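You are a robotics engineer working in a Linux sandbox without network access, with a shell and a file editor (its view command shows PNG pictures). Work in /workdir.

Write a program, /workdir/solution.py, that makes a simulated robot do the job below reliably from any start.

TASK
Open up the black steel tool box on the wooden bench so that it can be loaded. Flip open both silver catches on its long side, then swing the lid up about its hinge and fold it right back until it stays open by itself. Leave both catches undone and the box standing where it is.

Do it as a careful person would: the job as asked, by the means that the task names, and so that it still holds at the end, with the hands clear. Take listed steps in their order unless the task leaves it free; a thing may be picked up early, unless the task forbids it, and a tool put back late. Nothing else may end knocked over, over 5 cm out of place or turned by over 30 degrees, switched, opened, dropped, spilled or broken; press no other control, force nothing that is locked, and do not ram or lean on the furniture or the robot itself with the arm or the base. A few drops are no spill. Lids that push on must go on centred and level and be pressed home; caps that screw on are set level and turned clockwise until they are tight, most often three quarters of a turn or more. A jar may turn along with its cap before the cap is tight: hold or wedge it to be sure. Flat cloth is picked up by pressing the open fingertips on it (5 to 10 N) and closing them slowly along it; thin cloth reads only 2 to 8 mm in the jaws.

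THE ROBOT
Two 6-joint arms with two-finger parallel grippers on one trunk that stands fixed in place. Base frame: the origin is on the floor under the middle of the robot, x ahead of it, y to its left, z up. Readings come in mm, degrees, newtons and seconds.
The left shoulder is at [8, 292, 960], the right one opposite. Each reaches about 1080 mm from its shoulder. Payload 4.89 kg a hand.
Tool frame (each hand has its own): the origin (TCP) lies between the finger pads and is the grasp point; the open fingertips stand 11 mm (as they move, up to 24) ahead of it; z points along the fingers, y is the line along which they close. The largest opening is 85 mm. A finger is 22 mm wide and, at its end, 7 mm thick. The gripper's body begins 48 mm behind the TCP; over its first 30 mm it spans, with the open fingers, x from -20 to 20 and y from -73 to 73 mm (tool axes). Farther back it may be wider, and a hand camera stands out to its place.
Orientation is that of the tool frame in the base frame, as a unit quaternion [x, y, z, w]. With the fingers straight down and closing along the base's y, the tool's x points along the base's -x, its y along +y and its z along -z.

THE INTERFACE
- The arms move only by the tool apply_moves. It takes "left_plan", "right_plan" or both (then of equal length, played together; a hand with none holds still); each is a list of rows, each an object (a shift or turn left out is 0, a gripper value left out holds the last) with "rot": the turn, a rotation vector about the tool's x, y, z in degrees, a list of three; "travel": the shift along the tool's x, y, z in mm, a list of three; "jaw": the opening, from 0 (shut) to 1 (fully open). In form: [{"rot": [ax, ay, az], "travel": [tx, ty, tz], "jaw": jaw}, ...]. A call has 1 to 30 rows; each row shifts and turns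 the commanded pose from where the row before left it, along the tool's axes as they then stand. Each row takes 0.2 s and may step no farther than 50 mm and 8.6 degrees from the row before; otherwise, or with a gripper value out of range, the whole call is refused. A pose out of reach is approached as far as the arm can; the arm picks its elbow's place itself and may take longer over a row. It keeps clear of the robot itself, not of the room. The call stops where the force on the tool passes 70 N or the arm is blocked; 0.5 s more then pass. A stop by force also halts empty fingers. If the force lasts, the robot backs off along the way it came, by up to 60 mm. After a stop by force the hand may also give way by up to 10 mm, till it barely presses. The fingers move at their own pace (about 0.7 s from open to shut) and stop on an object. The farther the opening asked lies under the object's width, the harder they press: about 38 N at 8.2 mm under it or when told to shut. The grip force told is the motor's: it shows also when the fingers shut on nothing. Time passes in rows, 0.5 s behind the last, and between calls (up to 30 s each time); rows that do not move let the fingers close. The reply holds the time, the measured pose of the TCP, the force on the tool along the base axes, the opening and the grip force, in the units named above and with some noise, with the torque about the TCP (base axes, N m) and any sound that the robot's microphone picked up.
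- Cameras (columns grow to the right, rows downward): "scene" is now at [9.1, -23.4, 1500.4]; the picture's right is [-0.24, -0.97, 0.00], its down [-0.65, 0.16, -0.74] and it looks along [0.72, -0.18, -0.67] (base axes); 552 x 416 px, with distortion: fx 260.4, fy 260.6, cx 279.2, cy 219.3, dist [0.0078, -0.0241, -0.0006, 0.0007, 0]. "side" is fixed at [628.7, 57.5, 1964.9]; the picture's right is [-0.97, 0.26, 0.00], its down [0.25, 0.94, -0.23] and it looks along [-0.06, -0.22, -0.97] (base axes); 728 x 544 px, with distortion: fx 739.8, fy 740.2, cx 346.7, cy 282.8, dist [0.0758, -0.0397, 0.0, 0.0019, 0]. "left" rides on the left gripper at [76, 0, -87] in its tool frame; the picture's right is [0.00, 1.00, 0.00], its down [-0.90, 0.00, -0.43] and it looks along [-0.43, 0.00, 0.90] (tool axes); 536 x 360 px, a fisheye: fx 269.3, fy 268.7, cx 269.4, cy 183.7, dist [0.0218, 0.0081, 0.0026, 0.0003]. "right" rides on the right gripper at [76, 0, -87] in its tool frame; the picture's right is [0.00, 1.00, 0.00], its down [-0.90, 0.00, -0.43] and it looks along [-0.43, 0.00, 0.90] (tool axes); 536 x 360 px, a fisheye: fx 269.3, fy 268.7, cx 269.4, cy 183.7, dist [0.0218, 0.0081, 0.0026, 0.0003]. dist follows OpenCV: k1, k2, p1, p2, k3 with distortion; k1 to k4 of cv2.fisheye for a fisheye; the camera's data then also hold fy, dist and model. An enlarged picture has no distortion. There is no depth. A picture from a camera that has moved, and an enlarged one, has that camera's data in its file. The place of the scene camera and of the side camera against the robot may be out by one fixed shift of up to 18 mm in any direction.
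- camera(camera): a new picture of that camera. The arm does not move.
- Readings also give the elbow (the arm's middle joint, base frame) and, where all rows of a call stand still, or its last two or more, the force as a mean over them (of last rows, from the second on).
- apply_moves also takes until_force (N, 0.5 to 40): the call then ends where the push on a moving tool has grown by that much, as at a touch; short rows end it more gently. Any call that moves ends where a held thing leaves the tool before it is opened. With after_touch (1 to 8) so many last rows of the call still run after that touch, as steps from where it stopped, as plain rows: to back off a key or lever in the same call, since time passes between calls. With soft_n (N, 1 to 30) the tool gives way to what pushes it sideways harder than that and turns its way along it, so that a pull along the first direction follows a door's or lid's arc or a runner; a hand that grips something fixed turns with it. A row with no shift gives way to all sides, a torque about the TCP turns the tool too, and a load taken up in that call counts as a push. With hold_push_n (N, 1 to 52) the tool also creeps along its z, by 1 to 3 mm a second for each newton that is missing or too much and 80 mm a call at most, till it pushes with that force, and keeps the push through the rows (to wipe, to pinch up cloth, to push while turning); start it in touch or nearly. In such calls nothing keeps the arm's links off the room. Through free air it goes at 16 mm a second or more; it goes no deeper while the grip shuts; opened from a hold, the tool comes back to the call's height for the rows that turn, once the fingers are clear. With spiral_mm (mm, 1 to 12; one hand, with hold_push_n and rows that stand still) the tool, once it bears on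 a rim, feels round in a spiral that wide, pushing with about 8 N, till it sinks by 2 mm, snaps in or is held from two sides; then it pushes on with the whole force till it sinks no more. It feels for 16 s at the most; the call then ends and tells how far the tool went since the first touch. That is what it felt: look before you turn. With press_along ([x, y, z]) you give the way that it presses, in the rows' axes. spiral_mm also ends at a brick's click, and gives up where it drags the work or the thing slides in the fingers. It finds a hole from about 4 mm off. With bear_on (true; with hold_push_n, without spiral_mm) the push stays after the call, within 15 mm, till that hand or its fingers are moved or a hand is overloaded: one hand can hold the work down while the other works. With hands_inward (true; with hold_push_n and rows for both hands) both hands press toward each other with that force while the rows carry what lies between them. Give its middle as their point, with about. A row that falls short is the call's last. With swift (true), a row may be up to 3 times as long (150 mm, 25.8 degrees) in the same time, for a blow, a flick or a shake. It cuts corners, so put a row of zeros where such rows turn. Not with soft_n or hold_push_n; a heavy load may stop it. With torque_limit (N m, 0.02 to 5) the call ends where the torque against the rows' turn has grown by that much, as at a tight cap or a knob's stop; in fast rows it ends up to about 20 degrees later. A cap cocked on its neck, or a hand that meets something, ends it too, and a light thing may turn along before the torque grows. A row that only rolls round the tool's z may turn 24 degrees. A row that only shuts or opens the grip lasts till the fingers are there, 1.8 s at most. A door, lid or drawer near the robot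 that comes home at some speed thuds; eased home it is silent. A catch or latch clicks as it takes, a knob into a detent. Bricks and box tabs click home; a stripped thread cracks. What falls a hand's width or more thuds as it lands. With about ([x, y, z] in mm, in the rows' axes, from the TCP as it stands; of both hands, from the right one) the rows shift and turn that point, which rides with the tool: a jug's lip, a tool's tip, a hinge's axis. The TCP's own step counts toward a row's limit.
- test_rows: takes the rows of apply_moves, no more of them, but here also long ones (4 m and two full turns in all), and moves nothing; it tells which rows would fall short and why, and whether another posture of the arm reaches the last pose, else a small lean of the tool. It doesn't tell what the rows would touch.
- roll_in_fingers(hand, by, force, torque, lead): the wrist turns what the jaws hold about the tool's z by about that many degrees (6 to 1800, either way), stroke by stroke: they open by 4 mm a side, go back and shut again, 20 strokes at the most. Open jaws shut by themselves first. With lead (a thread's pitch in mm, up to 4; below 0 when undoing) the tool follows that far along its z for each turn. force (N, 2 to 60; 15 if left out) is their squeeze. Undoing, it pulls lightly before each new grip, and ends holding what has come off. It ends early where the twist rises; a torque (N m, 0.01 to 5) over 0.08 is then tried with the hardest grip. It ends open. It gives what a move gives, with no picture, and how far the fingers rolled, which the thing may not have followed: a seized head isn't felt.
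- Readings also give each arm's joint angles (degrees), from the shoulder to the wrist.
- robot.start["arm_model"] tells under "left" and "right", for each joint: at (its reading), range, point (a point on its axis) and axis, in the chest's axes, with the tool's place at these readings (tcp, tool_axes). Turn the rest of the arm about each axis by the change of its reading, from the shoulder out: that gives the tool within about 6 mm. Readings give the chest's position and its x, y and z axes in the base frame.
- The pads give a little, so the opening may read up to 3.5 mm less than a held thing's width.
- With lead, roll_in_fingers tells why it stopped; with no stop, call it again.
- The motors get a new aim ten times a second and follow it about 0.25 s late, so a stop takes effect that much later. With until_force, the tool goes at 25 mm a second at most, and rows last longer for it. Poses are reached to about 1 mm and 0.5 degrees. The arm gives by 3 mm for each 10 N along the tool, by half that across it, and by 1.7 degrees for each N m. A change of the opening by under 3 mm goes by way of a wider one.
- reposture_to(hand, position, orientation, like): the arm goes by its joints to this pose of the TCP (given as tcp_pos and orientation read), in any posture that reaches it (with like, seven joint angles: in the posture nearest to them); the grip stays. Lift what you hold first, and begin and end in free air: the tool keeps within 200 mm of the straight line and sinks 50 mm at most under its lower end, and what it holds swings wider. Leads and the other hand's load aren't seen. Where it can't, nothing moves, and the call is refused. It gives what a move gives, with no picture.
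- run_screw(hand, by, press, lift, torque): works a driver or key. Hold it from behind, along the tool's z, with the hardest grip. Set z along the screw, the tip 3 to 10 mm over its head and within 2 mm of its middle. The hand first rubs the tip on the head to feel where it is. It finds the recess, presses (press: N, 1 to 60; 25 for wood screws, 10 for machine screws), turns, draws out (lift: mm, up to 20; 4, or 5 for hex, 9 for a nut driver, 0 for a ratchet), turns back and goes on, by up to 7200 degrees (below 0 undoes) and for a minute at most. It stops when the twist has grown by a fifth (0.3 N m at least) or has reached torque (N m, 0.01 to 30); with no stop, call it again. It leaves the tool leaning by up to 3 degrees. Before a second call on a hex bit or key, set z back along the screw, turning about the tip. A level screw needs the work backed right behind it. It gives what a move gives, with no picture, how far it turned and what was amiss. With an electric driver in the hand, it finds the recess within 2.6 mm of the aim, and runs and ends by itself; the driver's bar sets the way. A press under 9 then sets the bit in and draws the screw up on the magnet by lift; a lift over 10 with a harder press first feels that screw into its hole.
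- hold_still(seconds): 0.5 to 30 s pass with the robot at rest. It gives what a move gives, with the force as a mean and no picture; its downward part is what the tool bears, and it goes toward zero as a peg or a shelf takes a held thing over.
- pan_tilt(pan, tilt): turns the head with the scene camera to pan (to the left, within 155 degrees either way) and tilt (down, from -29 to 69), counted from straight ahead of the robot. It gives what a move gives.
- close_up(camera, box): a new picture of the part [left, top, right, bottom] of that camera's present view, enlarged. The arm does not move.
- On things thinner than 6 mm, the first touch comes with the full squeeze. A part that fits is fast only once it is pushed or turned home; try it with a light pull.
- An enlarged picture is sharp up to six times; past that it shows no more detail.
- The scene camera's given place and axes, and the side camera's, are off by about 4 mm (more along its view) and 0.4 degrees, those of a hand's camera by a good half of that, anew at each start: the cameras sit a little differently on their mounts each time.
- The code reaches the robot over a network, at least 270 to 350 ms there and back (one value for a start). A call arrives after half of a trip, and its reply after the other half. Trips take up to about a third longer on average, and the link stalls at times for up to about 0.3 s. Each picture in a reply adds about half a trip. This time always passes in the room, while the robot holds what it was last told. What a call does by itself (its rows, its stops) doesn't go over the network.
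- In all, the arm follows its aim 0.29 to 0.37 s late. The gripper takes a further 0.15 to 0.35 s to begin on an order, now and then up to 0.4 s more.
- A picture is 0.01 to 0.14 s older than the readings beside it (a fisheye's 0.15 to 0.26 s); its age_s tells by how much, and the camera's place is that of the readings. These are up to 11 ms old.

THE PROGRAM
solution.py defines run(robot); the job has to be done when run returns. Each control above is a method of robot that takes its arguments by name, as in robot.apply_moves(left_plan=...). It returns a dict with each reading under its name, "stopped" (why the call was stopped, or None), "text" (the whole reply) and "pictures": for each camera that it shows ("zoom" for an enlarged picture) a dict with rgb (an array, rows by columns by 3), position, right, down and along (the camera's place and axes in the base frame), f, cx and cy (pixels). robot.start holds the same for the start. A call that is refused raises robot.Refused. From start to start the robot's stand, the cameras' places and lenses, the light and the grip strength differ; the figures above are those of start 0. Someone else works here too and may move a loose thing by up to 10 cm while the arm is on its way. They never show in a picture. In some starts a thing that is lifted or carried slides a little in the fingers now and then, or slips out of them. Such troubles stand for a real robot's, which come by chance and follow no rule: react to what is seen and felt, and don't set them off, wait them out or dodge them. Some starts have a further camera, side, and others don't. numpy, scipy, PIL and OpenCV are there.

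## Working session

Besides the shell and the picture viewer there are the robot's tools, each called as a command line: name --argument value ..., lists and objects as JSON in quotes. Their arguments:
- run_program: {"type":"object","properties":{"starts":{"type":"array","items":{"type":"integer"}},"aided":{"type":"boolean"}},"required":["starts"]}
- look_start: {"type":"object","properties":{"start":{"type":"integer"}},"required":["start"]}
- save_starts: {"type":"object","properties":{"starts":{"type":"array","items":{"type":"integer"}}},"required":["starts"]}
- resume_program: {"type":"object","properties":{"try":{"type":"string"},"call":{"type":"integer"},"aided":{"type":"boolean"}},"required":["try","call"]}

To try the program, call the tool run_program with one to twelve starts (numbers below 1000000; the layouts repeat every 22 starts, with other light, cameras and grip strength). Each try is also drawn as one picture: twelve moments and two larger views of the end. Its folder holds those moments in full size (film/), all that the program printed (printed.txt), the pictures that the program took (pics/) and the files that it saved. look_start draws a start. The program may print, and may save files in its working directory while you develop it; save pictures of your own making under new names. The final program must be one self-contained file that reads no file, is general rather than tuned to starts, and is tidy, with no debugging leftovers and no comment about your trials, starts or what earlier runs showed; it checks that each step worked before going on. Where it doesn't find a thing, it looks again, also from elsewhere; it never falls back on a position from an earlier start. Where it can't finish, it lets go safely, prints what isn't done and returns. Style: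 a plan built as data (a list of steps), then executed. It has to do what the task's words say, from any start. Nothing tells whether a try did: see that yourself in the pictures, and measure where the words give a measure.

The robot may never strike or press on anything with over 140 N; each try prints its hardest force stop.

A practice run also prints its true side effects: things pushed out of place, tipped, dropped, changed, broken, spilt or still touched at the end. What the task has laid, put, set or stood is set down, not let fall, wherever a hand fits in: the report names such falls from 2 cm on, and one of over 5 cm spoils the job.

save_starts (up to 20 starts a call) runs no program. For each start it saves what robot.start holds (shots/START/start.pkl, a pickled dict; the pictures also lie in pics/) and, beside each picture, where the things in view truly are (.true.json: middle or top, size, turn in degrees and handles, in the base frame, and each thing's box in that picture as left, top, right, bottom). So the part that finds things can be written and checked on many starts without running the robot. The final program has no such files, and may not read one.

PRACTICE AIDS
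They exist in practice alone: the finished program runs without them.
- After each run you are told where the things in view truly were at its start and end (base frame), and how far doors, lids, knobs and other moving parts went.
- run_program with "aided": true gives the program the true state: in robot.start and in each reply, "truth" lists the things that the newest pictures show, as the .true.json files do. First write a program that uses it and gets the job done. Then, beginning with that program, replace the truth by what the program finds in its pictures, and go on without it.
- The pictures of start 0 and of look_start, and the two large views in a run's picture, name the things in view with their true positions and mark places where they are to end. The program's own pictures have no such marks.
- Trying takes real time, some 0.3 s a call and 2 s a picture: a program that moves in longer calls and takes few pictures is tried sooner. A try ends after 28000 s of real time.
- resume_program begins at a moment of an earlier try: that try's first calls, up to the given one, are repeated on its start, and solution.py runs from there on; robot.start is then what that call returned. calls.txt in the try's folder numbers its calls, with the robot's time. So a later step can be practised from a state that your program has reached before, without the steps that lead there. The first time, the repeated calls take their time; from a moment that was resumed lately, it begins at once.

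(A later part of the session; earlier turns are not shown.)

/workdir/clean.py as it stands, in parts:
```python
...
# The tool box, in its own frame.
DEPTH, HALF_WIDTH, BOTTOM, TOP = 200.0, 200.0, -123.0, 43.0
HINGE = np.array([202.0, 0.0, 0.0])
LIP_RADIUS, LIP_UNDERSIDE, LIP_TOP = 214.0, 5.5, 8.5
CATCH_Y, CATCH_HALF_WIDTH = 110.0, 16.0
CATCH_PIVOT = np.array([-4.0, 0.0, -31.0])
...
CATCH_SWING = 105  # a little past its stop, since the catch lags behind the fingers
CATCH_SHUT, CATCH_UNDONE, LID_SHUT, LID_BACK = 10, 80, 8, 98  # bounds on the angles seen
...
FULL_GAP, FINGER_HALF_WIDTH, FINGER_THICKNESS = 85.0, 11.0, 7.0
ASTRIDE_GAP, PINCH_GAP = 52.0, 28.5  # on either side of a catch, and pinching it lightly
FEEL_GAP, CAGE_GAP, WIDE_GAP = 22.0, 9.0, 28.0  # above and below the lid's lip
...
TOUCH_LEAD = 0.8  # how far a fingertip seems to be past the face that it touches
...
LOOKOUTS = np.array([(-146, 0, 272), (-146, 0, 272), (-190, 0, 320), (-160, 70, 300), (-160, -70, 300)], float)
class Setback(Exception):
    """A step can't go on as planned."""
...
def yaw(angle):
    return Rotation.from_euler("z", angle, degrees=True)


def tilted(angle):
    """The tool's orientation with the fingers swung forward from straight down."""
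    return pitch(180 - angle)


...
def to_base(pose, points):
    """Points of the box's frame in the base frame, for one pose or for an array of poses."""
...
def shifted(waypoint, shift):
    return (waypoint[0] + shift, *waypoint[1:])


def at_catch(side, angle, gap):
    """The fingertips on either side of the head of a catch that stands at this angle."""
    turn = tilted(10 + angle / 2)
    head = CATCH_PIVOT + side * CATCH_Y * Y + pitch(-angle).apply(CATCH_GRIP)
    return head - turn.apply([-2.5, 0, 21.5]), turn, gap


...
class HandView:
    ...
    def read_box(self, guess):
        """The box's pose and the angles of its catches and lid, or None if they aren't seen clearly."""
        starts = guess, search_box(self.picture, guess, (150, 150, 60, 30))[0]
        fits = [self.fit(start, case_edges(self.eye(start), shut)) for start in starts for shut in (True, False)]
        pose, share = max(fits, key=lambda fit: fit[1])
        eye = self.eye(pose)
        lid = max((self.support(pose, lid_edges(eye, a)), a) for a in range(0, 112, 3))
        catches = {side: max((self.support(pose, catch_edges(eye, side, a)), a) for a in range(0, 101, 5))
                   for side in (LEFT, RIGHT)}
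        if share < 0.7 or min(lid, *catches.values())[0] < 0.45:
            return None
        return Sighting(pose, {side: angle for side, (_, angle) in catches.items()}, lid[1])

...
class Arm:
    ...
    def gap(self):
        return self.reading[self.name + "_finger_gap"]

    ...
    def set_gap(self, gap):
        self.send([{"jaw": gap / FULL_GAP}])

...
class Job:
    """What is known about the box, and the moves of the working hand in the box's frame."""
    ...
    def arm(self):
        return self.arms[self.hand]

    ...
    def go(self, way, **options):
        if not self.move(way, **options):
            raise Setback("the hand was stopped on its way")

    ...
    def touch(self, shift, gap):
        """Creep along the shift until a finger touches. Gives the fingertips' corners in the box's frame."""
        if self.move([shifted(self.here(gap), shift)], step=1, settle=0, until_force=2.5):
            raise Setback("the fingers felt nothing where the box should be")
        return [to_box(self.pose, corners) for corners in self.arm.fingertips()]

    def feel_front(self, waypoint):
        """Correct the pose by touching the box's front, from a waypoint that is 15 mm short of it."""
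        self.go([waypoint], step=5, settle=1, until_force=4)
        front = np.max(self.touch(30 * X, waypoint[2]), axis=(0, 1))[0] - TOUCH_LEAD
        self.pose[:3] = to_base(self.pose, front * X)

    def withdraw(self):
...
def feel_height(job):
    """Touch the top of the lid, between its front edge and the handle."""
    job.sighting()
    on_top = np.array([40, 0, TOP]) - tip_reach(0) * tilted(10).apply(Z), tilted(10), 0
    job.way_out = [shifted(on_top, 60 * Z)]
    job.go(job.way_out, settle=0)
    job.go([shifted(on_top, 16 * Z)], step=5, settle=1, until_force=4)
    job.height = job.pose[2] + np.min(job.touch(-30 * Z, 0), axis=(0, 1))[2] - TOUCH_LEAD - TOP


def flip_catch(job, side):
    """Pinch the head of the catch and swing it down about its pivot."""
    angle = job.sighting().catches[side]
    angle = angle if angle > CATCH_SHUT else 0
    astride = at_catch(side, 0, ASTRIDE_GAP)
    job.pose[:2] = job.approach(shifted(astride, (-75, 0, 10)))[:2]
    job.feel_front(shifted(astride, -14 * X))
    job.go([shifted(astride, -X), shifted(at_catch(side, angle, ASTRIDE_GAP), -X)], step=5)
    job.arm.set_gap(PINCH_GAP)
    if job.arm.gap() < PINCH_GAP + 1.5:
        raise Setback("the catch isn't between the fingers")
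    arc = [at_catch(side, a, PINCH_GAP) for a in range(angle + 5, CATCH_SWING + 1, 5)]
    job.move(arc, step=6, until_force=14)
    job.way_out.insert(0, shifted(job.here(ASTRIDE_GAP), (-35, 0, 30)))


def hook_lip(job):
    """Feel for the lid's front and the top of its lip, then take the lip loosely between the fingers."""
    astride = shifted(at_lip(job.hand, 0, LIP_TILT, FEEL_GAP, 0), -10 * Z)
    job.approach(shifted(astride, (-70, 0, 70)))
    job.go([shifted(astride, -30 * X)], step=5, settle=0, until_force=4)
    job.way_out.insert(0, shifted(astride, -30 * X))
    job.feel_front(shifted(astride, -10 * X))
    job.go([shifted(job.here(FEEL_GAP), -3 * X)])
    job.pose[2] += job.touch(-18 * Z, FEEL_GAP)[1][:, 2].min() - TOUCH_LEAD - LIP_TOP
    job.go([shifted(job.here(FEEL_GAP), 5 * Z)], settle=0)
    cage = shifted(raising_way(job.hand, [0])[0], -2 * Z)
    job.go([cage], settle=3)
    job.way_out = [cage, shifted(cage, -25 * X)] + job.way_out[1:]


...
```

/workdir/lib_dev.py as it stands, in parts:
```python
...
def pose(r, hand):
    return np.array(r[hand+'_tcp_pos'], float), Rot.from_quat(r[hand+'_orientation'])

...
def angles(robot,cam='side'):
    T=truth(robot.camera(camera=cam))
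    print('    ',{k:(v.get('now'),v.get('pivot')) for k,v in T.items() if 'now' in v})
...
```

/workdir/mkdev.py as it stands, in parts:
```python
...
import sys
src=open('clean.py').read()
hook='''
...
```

```bash
cd /workdir && python3 - <<'EOF'
s=open('clean.py').read()
def rep(a,b):
    global s
    assert s.count(a)==1,(s.count(a),a); s=s.replace(a,b)
rep("ASTRIDE_GAP, PINCH_GAP = 52.0, 28.5","ASTRIDE_GAP, PINCH_GAP = 60.0, 28.5")
rep("""    job.go([shifted(astride, -X), shifted(at_catch(side, angle, ASTRIDE_GAP), -X)], step=5)
    job.arm.set_gap(PINCH_GAP)
""","""    job.go([shifted(astride, -X), shifted(at_catch(side, angle, ASTRIDE_GAP), -X)], step=5, settle=1)
    flank = np.mean(job.touch(26 * Y, ASTRIDE_GAP), axis=(0, 1))[1] - job.arm.gap() / 2
    job.correct((flank + HEAD_HALF_WIDTH - side * CATCH_Y) * Y)
    job.go([shifted(at_catch(side, angle, ASTRIDE_GAP), -X)], step=5, settle=1)
    job.arm.set_gap(PINCH_GAP)
""")
rep("""        front = np.max(self.touch(30 * X, waypoint[2]), axis=(0, 1))[0] - TOUCH_LEAD
        self.pose[:3] = to_base(self.pose, front * X)
""","""        self.correct((np.max(self.touch(30 * X, waypoint[2]), axis=(0, 1))[0] - TOUCH_LEAD) * X)
""")
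rep("""    def feel_front(self""","""    def correct(self, shift):
        self.pose[:3] = to_base(self.pose, shift)

    def feel_front(self""")
rep("""    job.pose[2] += job.touch(-18 * Z, FEEL_GAP)[1][:, 2].min() - TOUCH_LEAD - LIP_TOP
""","""    job.correct((job.touch(-18 * Z, FEEL_GAP)[1][:, 2].min() - TOUCH_LEAD - LIP_TOP) * Z)
""")
rep("CATCH_Y, CATCH_HALF_WIDTH = 110.0, 16.0","CATCH_Y, CATCH_HALF_WIDTH, HEAD_HALF_WIDTH = 110.0, 16.0, 17.0")
rep("- TOUCH_LEAD - TOP\n","- TOUCH_LEAD - CROWN\n")
rep("DEPTH, HALF_WIDTH, BOTTOM, TOP = 200.0, 200.0, -123.0, 43.0\n","DEPTH, HALF_WIDTH, BOTTOM, TOP = 200.0, 200.0, -123.0, 43.0\nCROWN = 44.0  # the lid's top, inside its rounded edges\n")
rep("np.array([40, 0, TOP])","np.array([40, 0, CROWN])")
open('clean.py','w').write(s)
m=open('mkdev.py').read()
a=m.index("_ff=Job"); b=m.index("'''\nextra")
m=m[:a]+"""_c=Job.correct
def _cc(self,sh):
    _c(self,sh); k=int(np.abs(sh).argmax()); print('  '+'xyz'[k],round(sh[k],1),'->',self.pose[k].round(1),end='')
Job.correct=_cc
"""+m[b:]
open('mkdev.py','w').write(m)
EOF
python3 mkdev.py && python3 -c "import solution"
```

```text
(no output)
```

run_program --starts '[1,103,0]'

```text
start 1: the program ran to its end; ended at 165 s after 54 calls; force stops 0; side effects: none; picture: runs/013_start1/film.png
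truly, at the start (base frame, mm): left tool box catch middle [590.0, 160.0, 973.0], turned to 0.2 degrees (shut 0.0, open 100.0); right tool box catch middle [590.0, -60.0, 973.0], turned to 0.2 degrees (shut 0.0, open 100.0); tool box lid middle [698.0, 50.0, 1009.0], turned to -0.0 degrees (shut 0.0, open 105.0)
truly, at the end (base frame, mm): left tool box catch middle [568.0, 161.0, 931.0], turned to 100.0 degrees (shut 0.0, open 100.0); right tool box catch middle [567.0, -59.0, 931.0], turned to 100.0 degrees (shut 0.0, open 100.0); tool box lid middle [864.0, 50.0, 1064.0], turned to 105.0 degrees (shut 0.0, open 105.0); tool box middle [697.0, 51.0, 911.0], turned -90.0 degrees
truly, parts that move: left tool box catch turns from 0 (shut) to 100 (open) degrees: 0.2 at the start, 0.2 to 100 on the way, 100 at the end; right tool box catch turns from 0 (shut) to 100 (open) degrees: 0.2 at the start, 0.1 to 100 on the way, 100 at the end; tool box lid turns from 0 (shut) to 105 (open) degrees: -0 at the start, -0 to 105 on the way, 105 at the end; parts scale tare button slides from 0 (shut) to 2 (open) mm: -0 at the start, -0 to -0 on the way, -0 at the end; degreaser spray trigger turns from 0 (shut) to 20 (open) degrees: -0 at the start, -0 to -0 on the way, -0 at the end
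  seen t 5.7 [600.1  44.6 974.3   0.2] ({1: 0, -1: 5}, 0) None
  seen t 21.3 [600.   44.6 974.7   0.2] ({1: 0, -1: 0}, 0) 973.2
  close [ 0.3  1.6 -0.5] 0.87 0.87  x -0.6 -> 599.7  y 4.9 -> 51.1  seen t 63.4 [599.9  45.  974.3   0.2] ({1: 100, -1: 0}, 0) 973.2
  close [ 0.6  1.7 -0.4] 0.73 0.81  x -2.0 -> 598.5  y 4.9 -> 51.6  seen t 104.3 [600.3  45.6 974.6   0.2] ({1: 100, -1: 100}, 0) 973.2
  close [-3.   7.   3.4] 0.92 0.82  x -0.2 -> 600.2  z 0.1 -> 973.3  seen t 164.2 [600.7  44.9 970.4   0.2] ({1: 100, -1: 100}, 108) 973.2
Both catches are undone and the lid stands open.

start 103: the program ran to its end; ended at 162 s after 54 calls; force stops 0; side effects: none; picture: runs/013_start103/film.png
truly, at the start (base frame, mm): left tool box catch middle [590.0, 110.0, 973.0], turned to 0.2 degrees (shut 0.0, open 100.0); right tool box catch middle [590.0, -110.0, 973.0], turned to 0.2 degrees (shut 0.0, open 100.0); tool box lid middle [698.0, 0.0, 1009.0], turned to -0.0 degrees (shut 0.0, open 105.0)
truly, at the end (base frame, mm): left tool box catch middle [568.0, 111.0, 931.0], turned to 100.0 degrees (shut 0.0, open 100.0); right tool box catch middle [567.0, -109.0, 931.0], turned to 99.7 degrees (shut 0.0, open 100.0); tool box lid middle [864.0, 0.0, 1064.0], turned to 105.0 degrees (shut 0.0, open 105.0); tool box middle [698.0, 1.0, 911.0], turned -90.0 degrees
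truly, parts that move: left tool box catch turns from 0 (shut) to 100 (open) degrees: 0.2 at the start, -0 to 100 on the way, 100 at the end; right tool box catch turns from 0 (shut) to 100 (open) degrees: 0.2 at the start, 0.1 to 99.7 on the way, 99.7 at the end; tool box lid turns from 0 (shut) to 105 (open) degrees: -0 at the start, -0 to 105 on the way, 105 at the end; parts scale tare button slides from 0 (shut) to 2 (open) mm: -0 at the start, -0 to -0 on the way, -0 at the end
  seen t 5.5 [609.2  -4.1 970.    0. ] ({1: 0, -1: 5}, 0) None
  seen t 20.4 [609.9  -3.4 970.3  -0.1] ({1: 0, -1: 5}, 0) 972.9
  close [-3.5  0.5 -0.8] 0.73 0.64  x -7.4 -> 599.0  y 3.8 -> 0.9  seen t 61.7 [609.9  -2.7 970.2  -0.3] ({1: 100, -1: 5}, 0) 972.9
  close [-2.6  1.  -3.6] 0.78 0.74  x -7.8 -> 599.5  y 3.4 -> 1.6  seen t 102.4 [610.6  -2.8 970.2  -0.1] ({1: 100, -1: 100}, 0) 972.9
  close [-1.7  5.9  4.4] 0.87 0.79  x -10.1 -> 600.4  z 0.1 -> 973.0  seen t 161.0 [610.9  -3.7 965.7  -0. ] ({1: 100, -1: 95}, 108) 972.9
Both catches are undone and the lid stands open.

start 0: the program ran to its end; ended at 161 s after 54 calls; force stops 0; side effects: none; picture: runs/013_start0/film.png
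truly, at the start (base frame, mm): left tool box catch middle [640.0, 60.0, 973.0], turned to 0.2 degrees (shut 0.0, open 100.0); right tool box catch middle [640.0, -160.0, 973.0], turned to 0.2 degrees (shut 0.0, open 100.0); tool box lid middle [748.0, -50.0, 1009.0], turned to -0.0 degrees (shut 0.0, open 105.0)
truly, at the end (base frame, mm): left tool box catch middle [618.0, 61.0, 931.0], turned to 100.0 degrees (shut 0.0, open 100.0); right tool box catch middle [618.0, -159.0, 931.0], turned to 99.4 degrees (shut 0.0, open 100.0); tool box lid middle [915.0, -49.0, 1064.0], turned to 105.0 degrees (shut 0.0, open 105.0); tool box middle [748.0, -49.0, 911.0], turned -90.0 degrees
truly, parts that move: left tool box catch turns from 0 (shut) to 100 (open) degrees: 0.2 at the start, 0 to 100 on the way, 100 at the end; right tool box catch turns from 0 (shut) to 100 (open) degrees: 0.2 at the start, 0 to 99.4 on the way, 99.4 at the end; tool box lid turns from 0 (shut) to 105 (open) degrees: -0 at the start, -0 to 105 on the way, 105 at the end; parts scale tare button slides from 0 (shut) to 2 (open) mm: -0 at the start, -0 to -0 on the way, -0 at the end; degreaser spray trigger turns from 0 (shut) to 20 (open) degrees: -0 at the start, -0 to -0 on the way, -0 at the end
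  seen t 5.8 [651.4 -51.3 974.9   0.3] ({1: 0, -1: 0}, 0) None
  seen t 21.2 [651.3 -51.3 974.6   0.3] ({1: 0, -1: 0}, 0) 973.0
  close [ 0.1  2.  -0.8] 0.77 0.82  x -1.5 -> 649.8  y 0.3 -> -49.0  seen t 60.9 [651.5 -50.5 974.9   0.2] ({1: 100, -1: 0}, 0) 973.0
  close [-0.3  2.1 -1.3] 0.78 0.81  x -2.5 -> 648.7  y -0.1 -> -48.5  seen t 100.7 [652.6 -49.7 974.8   0.2] ({1: 100, -1: 100}, 0) 973.0
  close [-2.7 -1.5 -0. ] 0.85 0.85  x -1.8 -> 650.8  z 0.1 -> 973.1  seen t 160.1 [653.1 -51.1 971.    0.4] ({1: 100, -1: 100}, 108) 973.0
Both catches are undone and the lid stands open.
```

```bash
cd /workdir && python3 - <<'EOF'
s=open('clean.py').read()
def rep(a,b):
    global s
    assert s.count(a)==1,(s.count(a),a); s=s.replace(a,b)
rep("axis=(0, 1))[1] - job.arm.gap() / 2\n","axis=(0, 1))[1] - job.arm.gap() / 2 - TOUCH_LEAD\n")
rep("""    angle = angle if angle > CATCH_SHUT else 0
""","")
rep("{side: angle for side, (_, angle) in catches.items()}, lid[1])","{side: a if a > CATCH_SHUT else 0 for side, (_, a) in catches.items()}, lid[1])")
open('clean.py','w').write(s)
EOF
cat > faultA.py <<'EOF'

_n={'flip':0,'ajar':0,'raise':0}
_flip=flip_catch
def flip2(job,side):
    global CATCH_SWING
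    _n['flip']+=1; CATCH_SWING={1:30,2:55,4:70}.get(_n['flip'],105); _flip(job,side)
    print(' truth',[round(t['now']) for t in job.robot.camera(camera='scene')['truth'] if 'tool box ' in t['name'] and 'now' in t],end='')
_aj=lid_is_ajar
def lid_is_ajar(job):
    _n['ajar']+=1; return _aj(job) and _n['ajar']>1
_rl=raise_lid
def raise_lid(job,angles,**o):
    _n['raise']+=1
    if _n['raise']==3:
        _rl(job,angles[:18],**o); raise Setback('injected stop')
    _rl(job,angles,**o)
_lk=Job.look_around
def _lk2(self):
    for i,p in enumerate(_lk(self)):
        yield dict(p,rgb=p['rgb']*0+200) if i<3 else p
Job.look_around=_lk2
PLAN=[s._replace(action=flip2) if s.action is _flip else s for s in PLAN]
EOF
python3 mkdev.py faultA.py && python3 -c "import solution"
```

```text
(no output)
```

run_program --starts '[0,1]' --aided true

```text
start 0: the program ran to its end; ended at 378 s after 141 calls; force stops 0; side effects: none; picture: runs/014_start0/film.png
truly, at the start (base frame, mm): left tool box catch middle [640.0, 60.0, 973.0], turned to 0.2 degrees (shut 0.0, open 100.0); right tool box catch middle [640.0, -160.0, 973.0], turned to 0.2 degrees (shut 0.0, open 100.0); tool box lid middle [748.0, -50.0, 1009.0], turned to -0.0 degrees (shut 0.0, open 105.0)
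truly, at the end (base frame, mm): left tool box catch middle [618.0, 61.0, 931.0], turned to 100.0 degrees (shut 0.0, open 100.0); right tool box catch middle [617.0, -159.0, 932.0], turned to 98.8 degrees (shut 0.0, open 100.0); tool box lid middle [914.0, -50.0, 1064.0], turned to 105.0 degrees (shut 0.0, open 105.0); tool box middle [748.0, -49.0, 911.0], turned -90.0 degrees
truly, parts that move: left tool box catch turns from 0 (shut) to 100 (open) degrees: 0.2 at the start, 0.1 to 100 on the way, 100 at the end; right tool box catch turns from 0 (shut) to 100 (open) degrees: 0.2 at the start, 0 to 98.8 on the way, 98.8 at the end; tool box lid turns from 0 (shut) to 105 (open) degrees: -0 at the start, -0 to 105 on the way, 105 at the end; parts scale tare button slides from 0 (shut) to 2 (open) mm: -0 at the start, -0 to -0 on the way, -0 at the end; degreaser spray trigger turns from 0 (shut) to 20 (open) degrees: -0 at the start, -0 to -0 on the way, -0 at the end
  seen t 17.6 [651.4 -51.4 974.6   0.3] ({1: 0, -1: 0}, 0) None
  seen t 33.0 [651.7 -51.3 974.5   0.3] ({1: 0, -1: 0}, 0) 973.0
  close [-0.6  2.2 -0.3] 0.81 0.83  x -1.4 -> 649.7  y -0.9 -> -50.1 truth [28, 0, 0]  seen t 69.3 [651.2 -51.3 974.2   0.3] ({1: 25, -1: 0}, 0) 973.0
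  close [-0.1  2.2 -0.4] 0.77 0.74  x -1.4 -> 649.6  y -0.5 -> -49.6 truth [56, 0, 0]  seen t 106.5 [651.2 -51.4 974.9   0.4] ({1: 55, -1: 0}, 0) 973.0
  close [-0.6  2.7 -0.7] 0.66 0.7  x -0.8 -> 649.9  y -0.4 -> -49.1 truth [100, 0, 0]  seen t 147.7 [651.5 -50.5 975.    0. ] ({1: 100, -1: 0}, 0) 973.0
  close [-0.7  2.1 -1.1] 0.77 0.81  x -1.9 -> 648.9  y -0.8 -> -49.1 truth [100, 65, 0]  seen t 185.2 [651.8 -50.1 974.9   0. ] ({1: 100, -1: 70}, 0) 973.0
  close [-0.6  1.9  1.9] 0.62 0.68  x -2.3 -> 648.9  y -0.4 -> -48.6 truth [100, 98, 0]  seen t 224.5 [652.  -49.9 974.9   0.1] ({1: 100, -1: 100}, 0) 973.0
  close [-1.7 -1.4 -0.3] 0.83 0.89  x -1.4 -> 650.7  z 0.2 -> 973.2Trying to fold the lid right back: the lid didn't come up with the fingers.
  seen t 265.2 [652.1 -49.8 975.    0.1] ({1: 100, -1: 100}, 0) 973.0
  close [-2.1 -1.3 -0.3] 0.84 0.88  x -1.5 -> 650.6  z 0.2 -> 973.1Trying to fold the lid right back: injected stop.
  seen t 319.1 [652.6 -50.5 974.8   0.3] ({1: 100, -1: 100}, 0) 973.0
  close [-2.4 -0.8 -0.2] 0.84 0.85  x -2.0 -> 650.5  z 0.5 -> 973.5  seen t 377.8 [653.  -51.1 970.9   0.3] ({1: 100, -1: 100}, 108) 973.0
Both catches are undone and the lid stands open.

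start 1: the program ran to its end; ended at 391 s after 141 calls; force stops 0; side effects: none; picture: runs/014_start1/film.png
truly, at the start (base frame, mm): left tool box catch middle [590.0, 160.0, 973.0], turned to 0.2 degrees (shut 0.0, open 100.0); right tool box catch middle [590.0, -60.0, 973.0], turned to 0.2 degrees (shut 0.0, open 100.0); tool box lid middle [698.0, 50.0, 1009.0], turned to -0.0 degrees (shut 0.0, open 105.0)
truly, at the end (base frame, mm): left tool box catch middle [568.0, 160.0, 931.0], turned to 100.0 degrees (shut 0.0, open 100.0); right tool box catch middle [568.0, -60.0, 931.0], turned to 99.6 degrees (shut 0.0, open 100.0); tool box lid middle [864.0, 50.0, 1064.0], turned to 105.0 degrees (shut 0.0, open 105.0); tool box middle [698.0, 50.0, 911.0], turned -90.0 degrees
truly, parts that move: left tool box catch turns from 0 (shut) to 100 (open) degrees: 0.2 at the start, 0.2 to 100 on the way, 100 at the end; right tool box catch turns from 0 (shut) to 100 (open) degrees: 0.2 at the start, 0 to 99.6 on the way, 99.6 at the end; tool box lid turns from 0 (shut) to 105 (open) degrees: -0 at the start, -0 to 105 on the way, 105 at the end; parts scale tare button slides from 0 (shut) to 2 (open) mm: -0 at the start, -0 to -0 on the way, -0 at the end; degreaser spray trigger turns from 0 (shut) to 20 (open) degrees: -0 at the start, -0 to -0 on the way, -0 at the end
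  seen t 18.3 [599.6  44.4 974.7   0.2] ({1: 0, -1: 0}, 0) None
  seen t 34.0 [599.9  44.8 974.4   0.1] ({1: 0, -1: 0}, 0) 973.1
  close [ 0.5  1.6 -0.3] 0.83 0.82  x -1.0 -> 599.4  y 3.5 -> 49.9 truth [28, 0, 0]  seen t 71.8 [600.   44.6 974.5   0.2] ({1: 25, -1: 0}, 0) 973.1
  close [ 0.2  1.7 -0.1] 0.78 0.77  x -0.5 -> 599.7  y 4.0 -> 50.2 truth [56, 0, 0]  seen t 110.3 [600.1  44.3 974.5   0.2] ({1: 55, -1: 0}, 0) 973.1
  close [0.3 1.9 0.1] 0.67 0.74  x -1.0 -> 599.4  y 4.1 -> 50.3 truth [100, 0, 0]  seen t 151.8 [600.2  45.  974.7   0.1] ({1: 100, -1: 0}, 0) 973.1
  close [ 0.2  1.7 -0.5] 0.74 0.83  x -1.6 -> 598.8  y 3.9 -> 50.6 truth [100, 66, 0]  seen t 192.1 [599.9  44.4 974.3   0.3] ({1: 100, -1: 70}, 0) 973.1
  close [0.2 2.7 2.4] 0.67 0.73  x -1.8 -> 598.3  y 3.9 -> 50.9 truth [100, 99, 0]  seen t 233.5 [600.4  44.6 974.3   0.4] ({1: 100, -1: 100}, 0) 973.1
  close [-2.2  6.7  3.6] 0.93 0.78  x 0.2 -> 600.5  z 0.1 -> 973.2Trying to fold the lid right back: the lid didn't come up with the fingers.
  seen t 275.2 [601.1  44.9 974.7   0.2] ({1: 100, -1: 100}, 0) 973.1
  close [-3.   6.8  3.5] 0.92 0.79  x -0.7 -> 600.4  z 0.2 -> 973.3Trying to fold the lid right back: injected stop.
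  seen t 330.3 [601.   45.  974.5   0.3] ({1: 100, -1: 100}, 0) 973.1
  close [-2.7  6.7  3.8] 0.92 0.8  x -0.5 -> 600.5  z 0.1 -> 973.2  seen t 390.3 [601.5  44.1 970.7   0.4] ({1: 100, -1: 95}, 108) 973.1
Both catches are undone and the lid stands open.
```

```bash
cd /workdir && cat > faultB.py <<'EOF'

def drag(job,dx,dy,a):
    R=yaw(-90*job.hand)*tilted(0); p=np.array([100,0,78.])
    job.go([(p+[0,0,90],R,45)]); job.go([(p,R,45)],step=10); job.arm.set_gap(3)
    job.go([(p+[dx,dy,0],yaw(a)*R,3)],step=6); job.arm.set_gap(45)
    job.go([(p+[dx,dy,100],yaw(a)*R,45),(LOOKOUTS[0],tilted(40),0)])
    print(' DRAGGED',dx,dy,a,end='')
_done=set()
def wrap(f,key,*d):
    def g(job,*a):
        if key not in _done: _done.add(key); drag(job,*d)
        f(job,*a)
    return g
PLAN[2]=PLAN[2]._replace(action=wrap(flip_catch,1,-30,-70,16))
PLAN[4]=PLAN[4]._replace(action=wrap(fold_lid,2,-20,40,-28))
EOF
python3 mkdev.py faultB.py && python3 -c "import solution"
```

```text
(no output)
```

run_program --starts '[0,1]' --aided true

```text
start 0: the program ran to its end; ended at 236 s after 82 calls; force stops 0; side effects: tool box was pushed out of place; picture: runs/015_start0/film.png
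truly, at the start (base frame, mm): left tool box catch middle [640.0, 60.0, 973.0], turned to 0.2 degrees (shut 0.0, open 100.0); right tool box catch middle [640.0, -160.0, 973.0], turned to 0.2 degrees (shut 0.0, open 100.0); tool box lid middle [748.0, -50.0, 1009.0], turned to -0.0 degrees (shut 0.0, open 105.0)
truly, at the end (base frame, mm): left tool box catch middle [559.0, 21.0, 932.0], turned to 98.3 degrees (shut 0.0, open 100.0); right tool box catch middle [563.0, -199.0, 932.0], turned to 98.9 degrees (shut 0.0, open 100.0); tool box lid middle [858.0, -83.0, 1064.0], turned to 105.0 degrees (shut 0.0, open 105.0); tool box middle [691.0, -86.0, 911.0], turned -89.0 degrees
truly, parts that move: left tool box catch turns from 0 (shut) to 100 (open) degrees: 0.2 at the start, 0 to 98.3 on the way, 98.3 at the end; right tool box catch turns from 0 (shut) to 100 (open) degrees: 0.2 at the start, 0 to 98.9 on the way, 98.9 at the end; tool box lid turns from 0 (shut) to 105 (open) degrees: -0 at the start, -0 to 105 on the way, 105 at the end
  seen t 5.8 [651.6 -51.4 974.8   0.3] ({1: 0, -1: 0}, 0) None
  seen t 21.4 [651.5 -51.3 974.5   0.3] ({1: 0, -1: 0}, 0) 973.0
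 DRAGGED -30 -70 16  close [-8.2  6.5  4.8] 0.16 0.21Trying to flip open the left catch: the box seems to have moved.
  seen t 58.6 [ 626.9 -143.5  975.3   14.4] ({1: 0, -1: 0}, 0) 973.0
  close [-1.1  1.8 -0.9] 0.81 0.85  x -1.8 -> 624.1  y -0.4 -> -142.4  seen t 99.4 [ 627.2 -142.3  975.2   14.3] ({1: 100, -1: 0}, 0) 973.0
  close [-1.2  1.6 -1.3] 0.73 0.78  x -2.5 -> 623.6  y -0.9 -> -142.2  seen t 138.5 [ 628.3 -141.8  975.    14.3] ({1: 100, -1: 95}, 0) 973.0
 DRAGGED -20 40 -28  close [-7.2 -3.9  3.8] 0.23 0.15Trying to fold the lid right back: the box seems to have moved.
  seen t 175.7 [595.8 -89.6 974.5   1.5] ({1: 100, -1: 100}, 0) 973.0
  close [-1.6 -1.4  0.2] 0.8 0.71  x -1.8 -> 594.0  z 0.1 -> 973.2  seen t 235.1 [596.5 -89.2 971.4   1.2] ({1: 100, -1: 90}, 108) 973.0
Both catches are undone and the lid stands open.

start 1: the program ran to its end; ended at 242 s after 82 calls; force stops 0; side effects: tool box was pushed out of place; picture: runs/015_start1/film.png
truly, at the start (base frame, mm): left tool box catch middle [590.0, 160.0, 973.0], turned to 0.2 degrees (shut 0.0, open 100.0); right tool box catch middle [590.0, -60.0, 973.0], turned to 0.2 degrees (shut 0.0, open 100.0); tool box lid middle [698.0, 50.0, 1009.0], turned to -0.0 degrees (shut 0.0, open 105.0)
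truly, at the end (base frame, mm): left tool box catch middle [505.0, 120.0, 931.0], turned to 99.9 degrees (shut 0.0, open 100.0); right tool box catch middle [511.0, -100.0, 931.0], turned to 99.6 degrees (shut 0.0, open 100.0); tool box lid middle [804.0, 18.0, 1064.0], turned to 105.0 degrees (shut 0.0, open 105.0); tool box middle [638.0, 13.0, 911.0], turned -88.0 degrees
truly, parts that move: left tool box catch turns from 0 (shut) to 100 (open) degrees: 0.2 at the start, 0.1 to 99.9 on the way, 99.9 at the end; right tool box catch turns from 0 (shut) to 100 (open) degrees: 0.2 at the start, 0 to 99.6 on the way, 99.6 at the end; tool box lid turns from 0 (shut) to 105 (open) degrees: -0 at the start, -0 to 105 on the way, 105 at the end
  seen t 5.7 [599.9  44.7 974.4   0.2] ({1: 0, -1: 0}, 0) None
  seen t 21.1 [600.2  44.7 974.1   0.2] ({1: 0, -1: 0}, 0) 972.9
 DRAGGED -30 -70 16  close [-9.3  6.2  2.9] 0.23 0.27Trying to flip open the left catch: the box seems to have moved.
  seen t 58.4 [573.2 -48.  974.6  14.5] ({1: 0, -1: 0}, 0) 972.9
  close [-0.1  1.5  0.1] 0.82 0.9  x -0.9 -> 572.3  y 3.6 -> -43.3  seen t 100.2 [573.6 -48.4 974.4  14.5] ({1: 100, -1: 0}, 0) 972.9
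  close [-0.5  2.  -0.1] 0.7 0.78  x -1.3 -> 571.8  y 3.7 -> -43.0  seen t 141.2 [573.8 -48.1 974.5  14.5] ({1: 100, -1: 95}, 0) 972.9
 DRAGGED -20 40 -28  close [ 15.7  -5.7 -10.1] 0.22 0.16Trying to fold the lid right back: the box seems to have moved.
  seen t 181.2 [540.9   5.6 974.5   1.7] ({1: 100, -1: 100}, 0) 972.9
  close [-2.3  6.6  3.6] 0.9 0.78  x 0.3 -> 541.2  z 0.2 -> 973.2  seen t 241.7 [541.8   4.7 971.    1.8] ({1: 100, -1: 100}, 108) 972.9
Both catches are undone and the lid stands open.
```

```bash
cd /workdir && python3 - <<'EOF'
s=open('faultB.py').read()
s=s[:s.index("PLAN[2]=")]+"""def h2(job):
    if not _done: _done.add(1); drag(job,*( (35,-20,-16) if job.hand<0 else (-40,30,-16)))
    feel_height(job)
PLAN[1]=PLAN[1]._replace(action=h2)
"""
open('faultC.py','w').write(s)
EOF
python3 mkdev.py faultC.py && python3 -c "import solution"
```

```text
(no output)
```

run_program --starts '[0,1]' --aided true

```text
start 0: the program ran to its end; ended at 180 s after 60 calls; force stops 0; side effects: none; picture: runs/016_start0/film.png
truly, at the start (base frame, mm): left tool box catch middle [640.0, 60.0, 973.0], turned to 0.2 degrees (shut 0.0, open 100.0); right tool box catch middle [640.0, -160.0, 973.0], turned to 0.2 degrees (shut 0.0, open 100.0); tool box lid middle [748.0, -50.0, 1009.0], turned to -0.0 degrees (shut 0.0, open 105.0)
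truly, at the end (base frame, mm): left tool box catch middle [675.0, 64.0, 931.0], turned to 100.0 degrees (shut 0.0, open 100.0); right tool box catch middle [636.0, -152.0, 931.0], turned to 100.0 degrees (shut 0.0, open 100.0); tool box lid middle [947.0, -97.0, 1064.0], turned to 105.0 degrees (shut 0.0, open 105.0); tool box middle [783.0, -67.0, 911.0], turned -100.0 degrees
truly, parts that move: left tool box catch turns from 0 (shut) to 100 (open) degrees: 0.2 at the start, 0 to 100 on the way, 100 at the end; right tool box catch turns from 0 (shut) to 100 (open) degrees: 0.2 at the start, 0 to 100 on the way, 100 at the end; tool box lid turns from 0 (shut) to 105 (open) degrees: -0 at the start, -0 to 105 on the way, 105 at the end; parts scale tare button slides from 0 (shut) to 2 (open) mm: -0 at the start, -0 to -0 on the way, -0 at the end; degreaser spray trigger turns from 0 (shut) to 20 (open) degrees: -0 at the start, -0 to -0 on the way, -0 at the end
  seen t 5.9 [651.5 -51.1 974.9   0.2] ({1: 0, -1: 0}, 0) None
 DRAGGED 35 -20 -16  seen t 40.1 [689.  -51.6 974.7 -10. ] ({1: 0, -1: 0}, 0) 971.8
  close [ 0.   1.5 -1. ] 0.76 0.77  x -1.7 -> 687.4  y -0.5 -> -50.3  seen t 79.8 [688.8 -51.2 974.9 -10.1] ({1: 100, -1: 0}, 0) 971.8
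  close [-1.   1.7 -0.8] 0.77 0.8  x -1.0 -> 686.8  y -0.6 -> -49.8  seen t 120.7 [688.6 -51.3 975.  -10. ] ({1: 100, -1: 100}, 0) 971.8
  close [-2.  -1.  -0.7] 0.82 0.87  x -1.2 -> 687.4  z 1.2 -> 973.1  seen t 179.0 [689.2 -52.2 971.4 -10. ] ({1: 100, -1: 95}, 105) 971.8
Both catches are undone and the lid stands open.

start 1: the program ran to its end; ended at 198 s after 67 calls; force stops 0; side effects: none; picture: runs/016_start1/film.png
truly, at the start (base frame, mm): left tool box catch middle [590.0, 160.0, 973.0], turned to 0.2 degrees (shut 0.0, open 100.0); right tool box catch middle [590.0, -60.0, 973.0], turned to 0.2 degrees (shut 0.0, open 100.0); tool box lid middle [698.0, 50.0, 1009.0], turned to -0.0 degrees (shut 0.0, open 105.0)
truly, at the end (base frame, mm): left tool box catch middle [554.0, 214.0, 931.0], turned to 99.8 degrees (shut 0.0, open 100.0); right tool box catch middle [508.0, -1.0, 931.0], turned to 100.0 degrees (shut 0.0, open 100.0); tool box lid middle [821.0, 45.0, 1064.0], turned to 105.0 degrees (shut 0.0, open 105.0); tool box middle [658.0, 80.0, 911.0], turned -102.0 degrees
truly, parts that move: left tool box catch turns from 0 (shut) to 100 (open) degrees: 0.2 at the start, 0 to 99.8 on the way, 99.8 at the end; right tool box catch turns from 0 (shut) to 100 (open) degrees: 0.2 at the start, 0 to 100 on the way, 100 at the end; tool box lid turns from 0 (shut) to 105 (open) degrees: -0 at the start, -0 to 105 on the way, 105 at the end; parts scale tare button slides from 0 (shut) to 2 (open) mm: -0 at the start, -0 to -0 on the way, -0 at the end; degreaser spray trigger turns from 0 (shut) to 20 (open) degrees: -0 at the start, -0 to -0 on the way, -0 at the end
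  seen t 5.8 [600.   44.4 974.2   0.3] ({1: 0, -1: 0}, 0) None
 DRAGGED -40 30 -16   STOP t 32.1 {'step': 5, 'settle': 1, 'until_force': 4} stopped in row 9 (left hand): the force on the tool changed  passed 0 of 1 [0.0, 0.5, 0.5]
Trying to feel how high the box stands: the hand was stopped on its way.
  seen t 39.8 [562.3  94.2 974.6 -11.6] ({1: 0, -1: 0}, 0) None
  seen t 55.4 [562.6  94.4 974.4 -11.7] ({1: 0, -1: 0}, 0) 973.2
  close [0.2 1.6 0.1] 0.81 0.77  x -0.8 -> 562.1  y 3.8 -> 100.0  seen t 96.5 [562.4  94.4 974.5 -11.7] ({1: 100, -1: 0}, 0) 973.2
  close [ 0.4  1.9 -0.5] 0.73 0.82  x -1.3 -> 561.5  y 4.0 -> 100.5  seen t 137.6 [562.4  94.3 974.6 -11.7] ({1: 100, -1: 100}, 0) 973.2
  close [-1.1  7.6  3.5] 0.92 0.81  x -0.4 -> 562.0  z -0.1 -> 973.1  seen t 197.7 [562.8  94.2 970.4 -11.7] ({1: 100, -1: 95}, 108) 973.2
Both catches are undone and the lid stands open.
```

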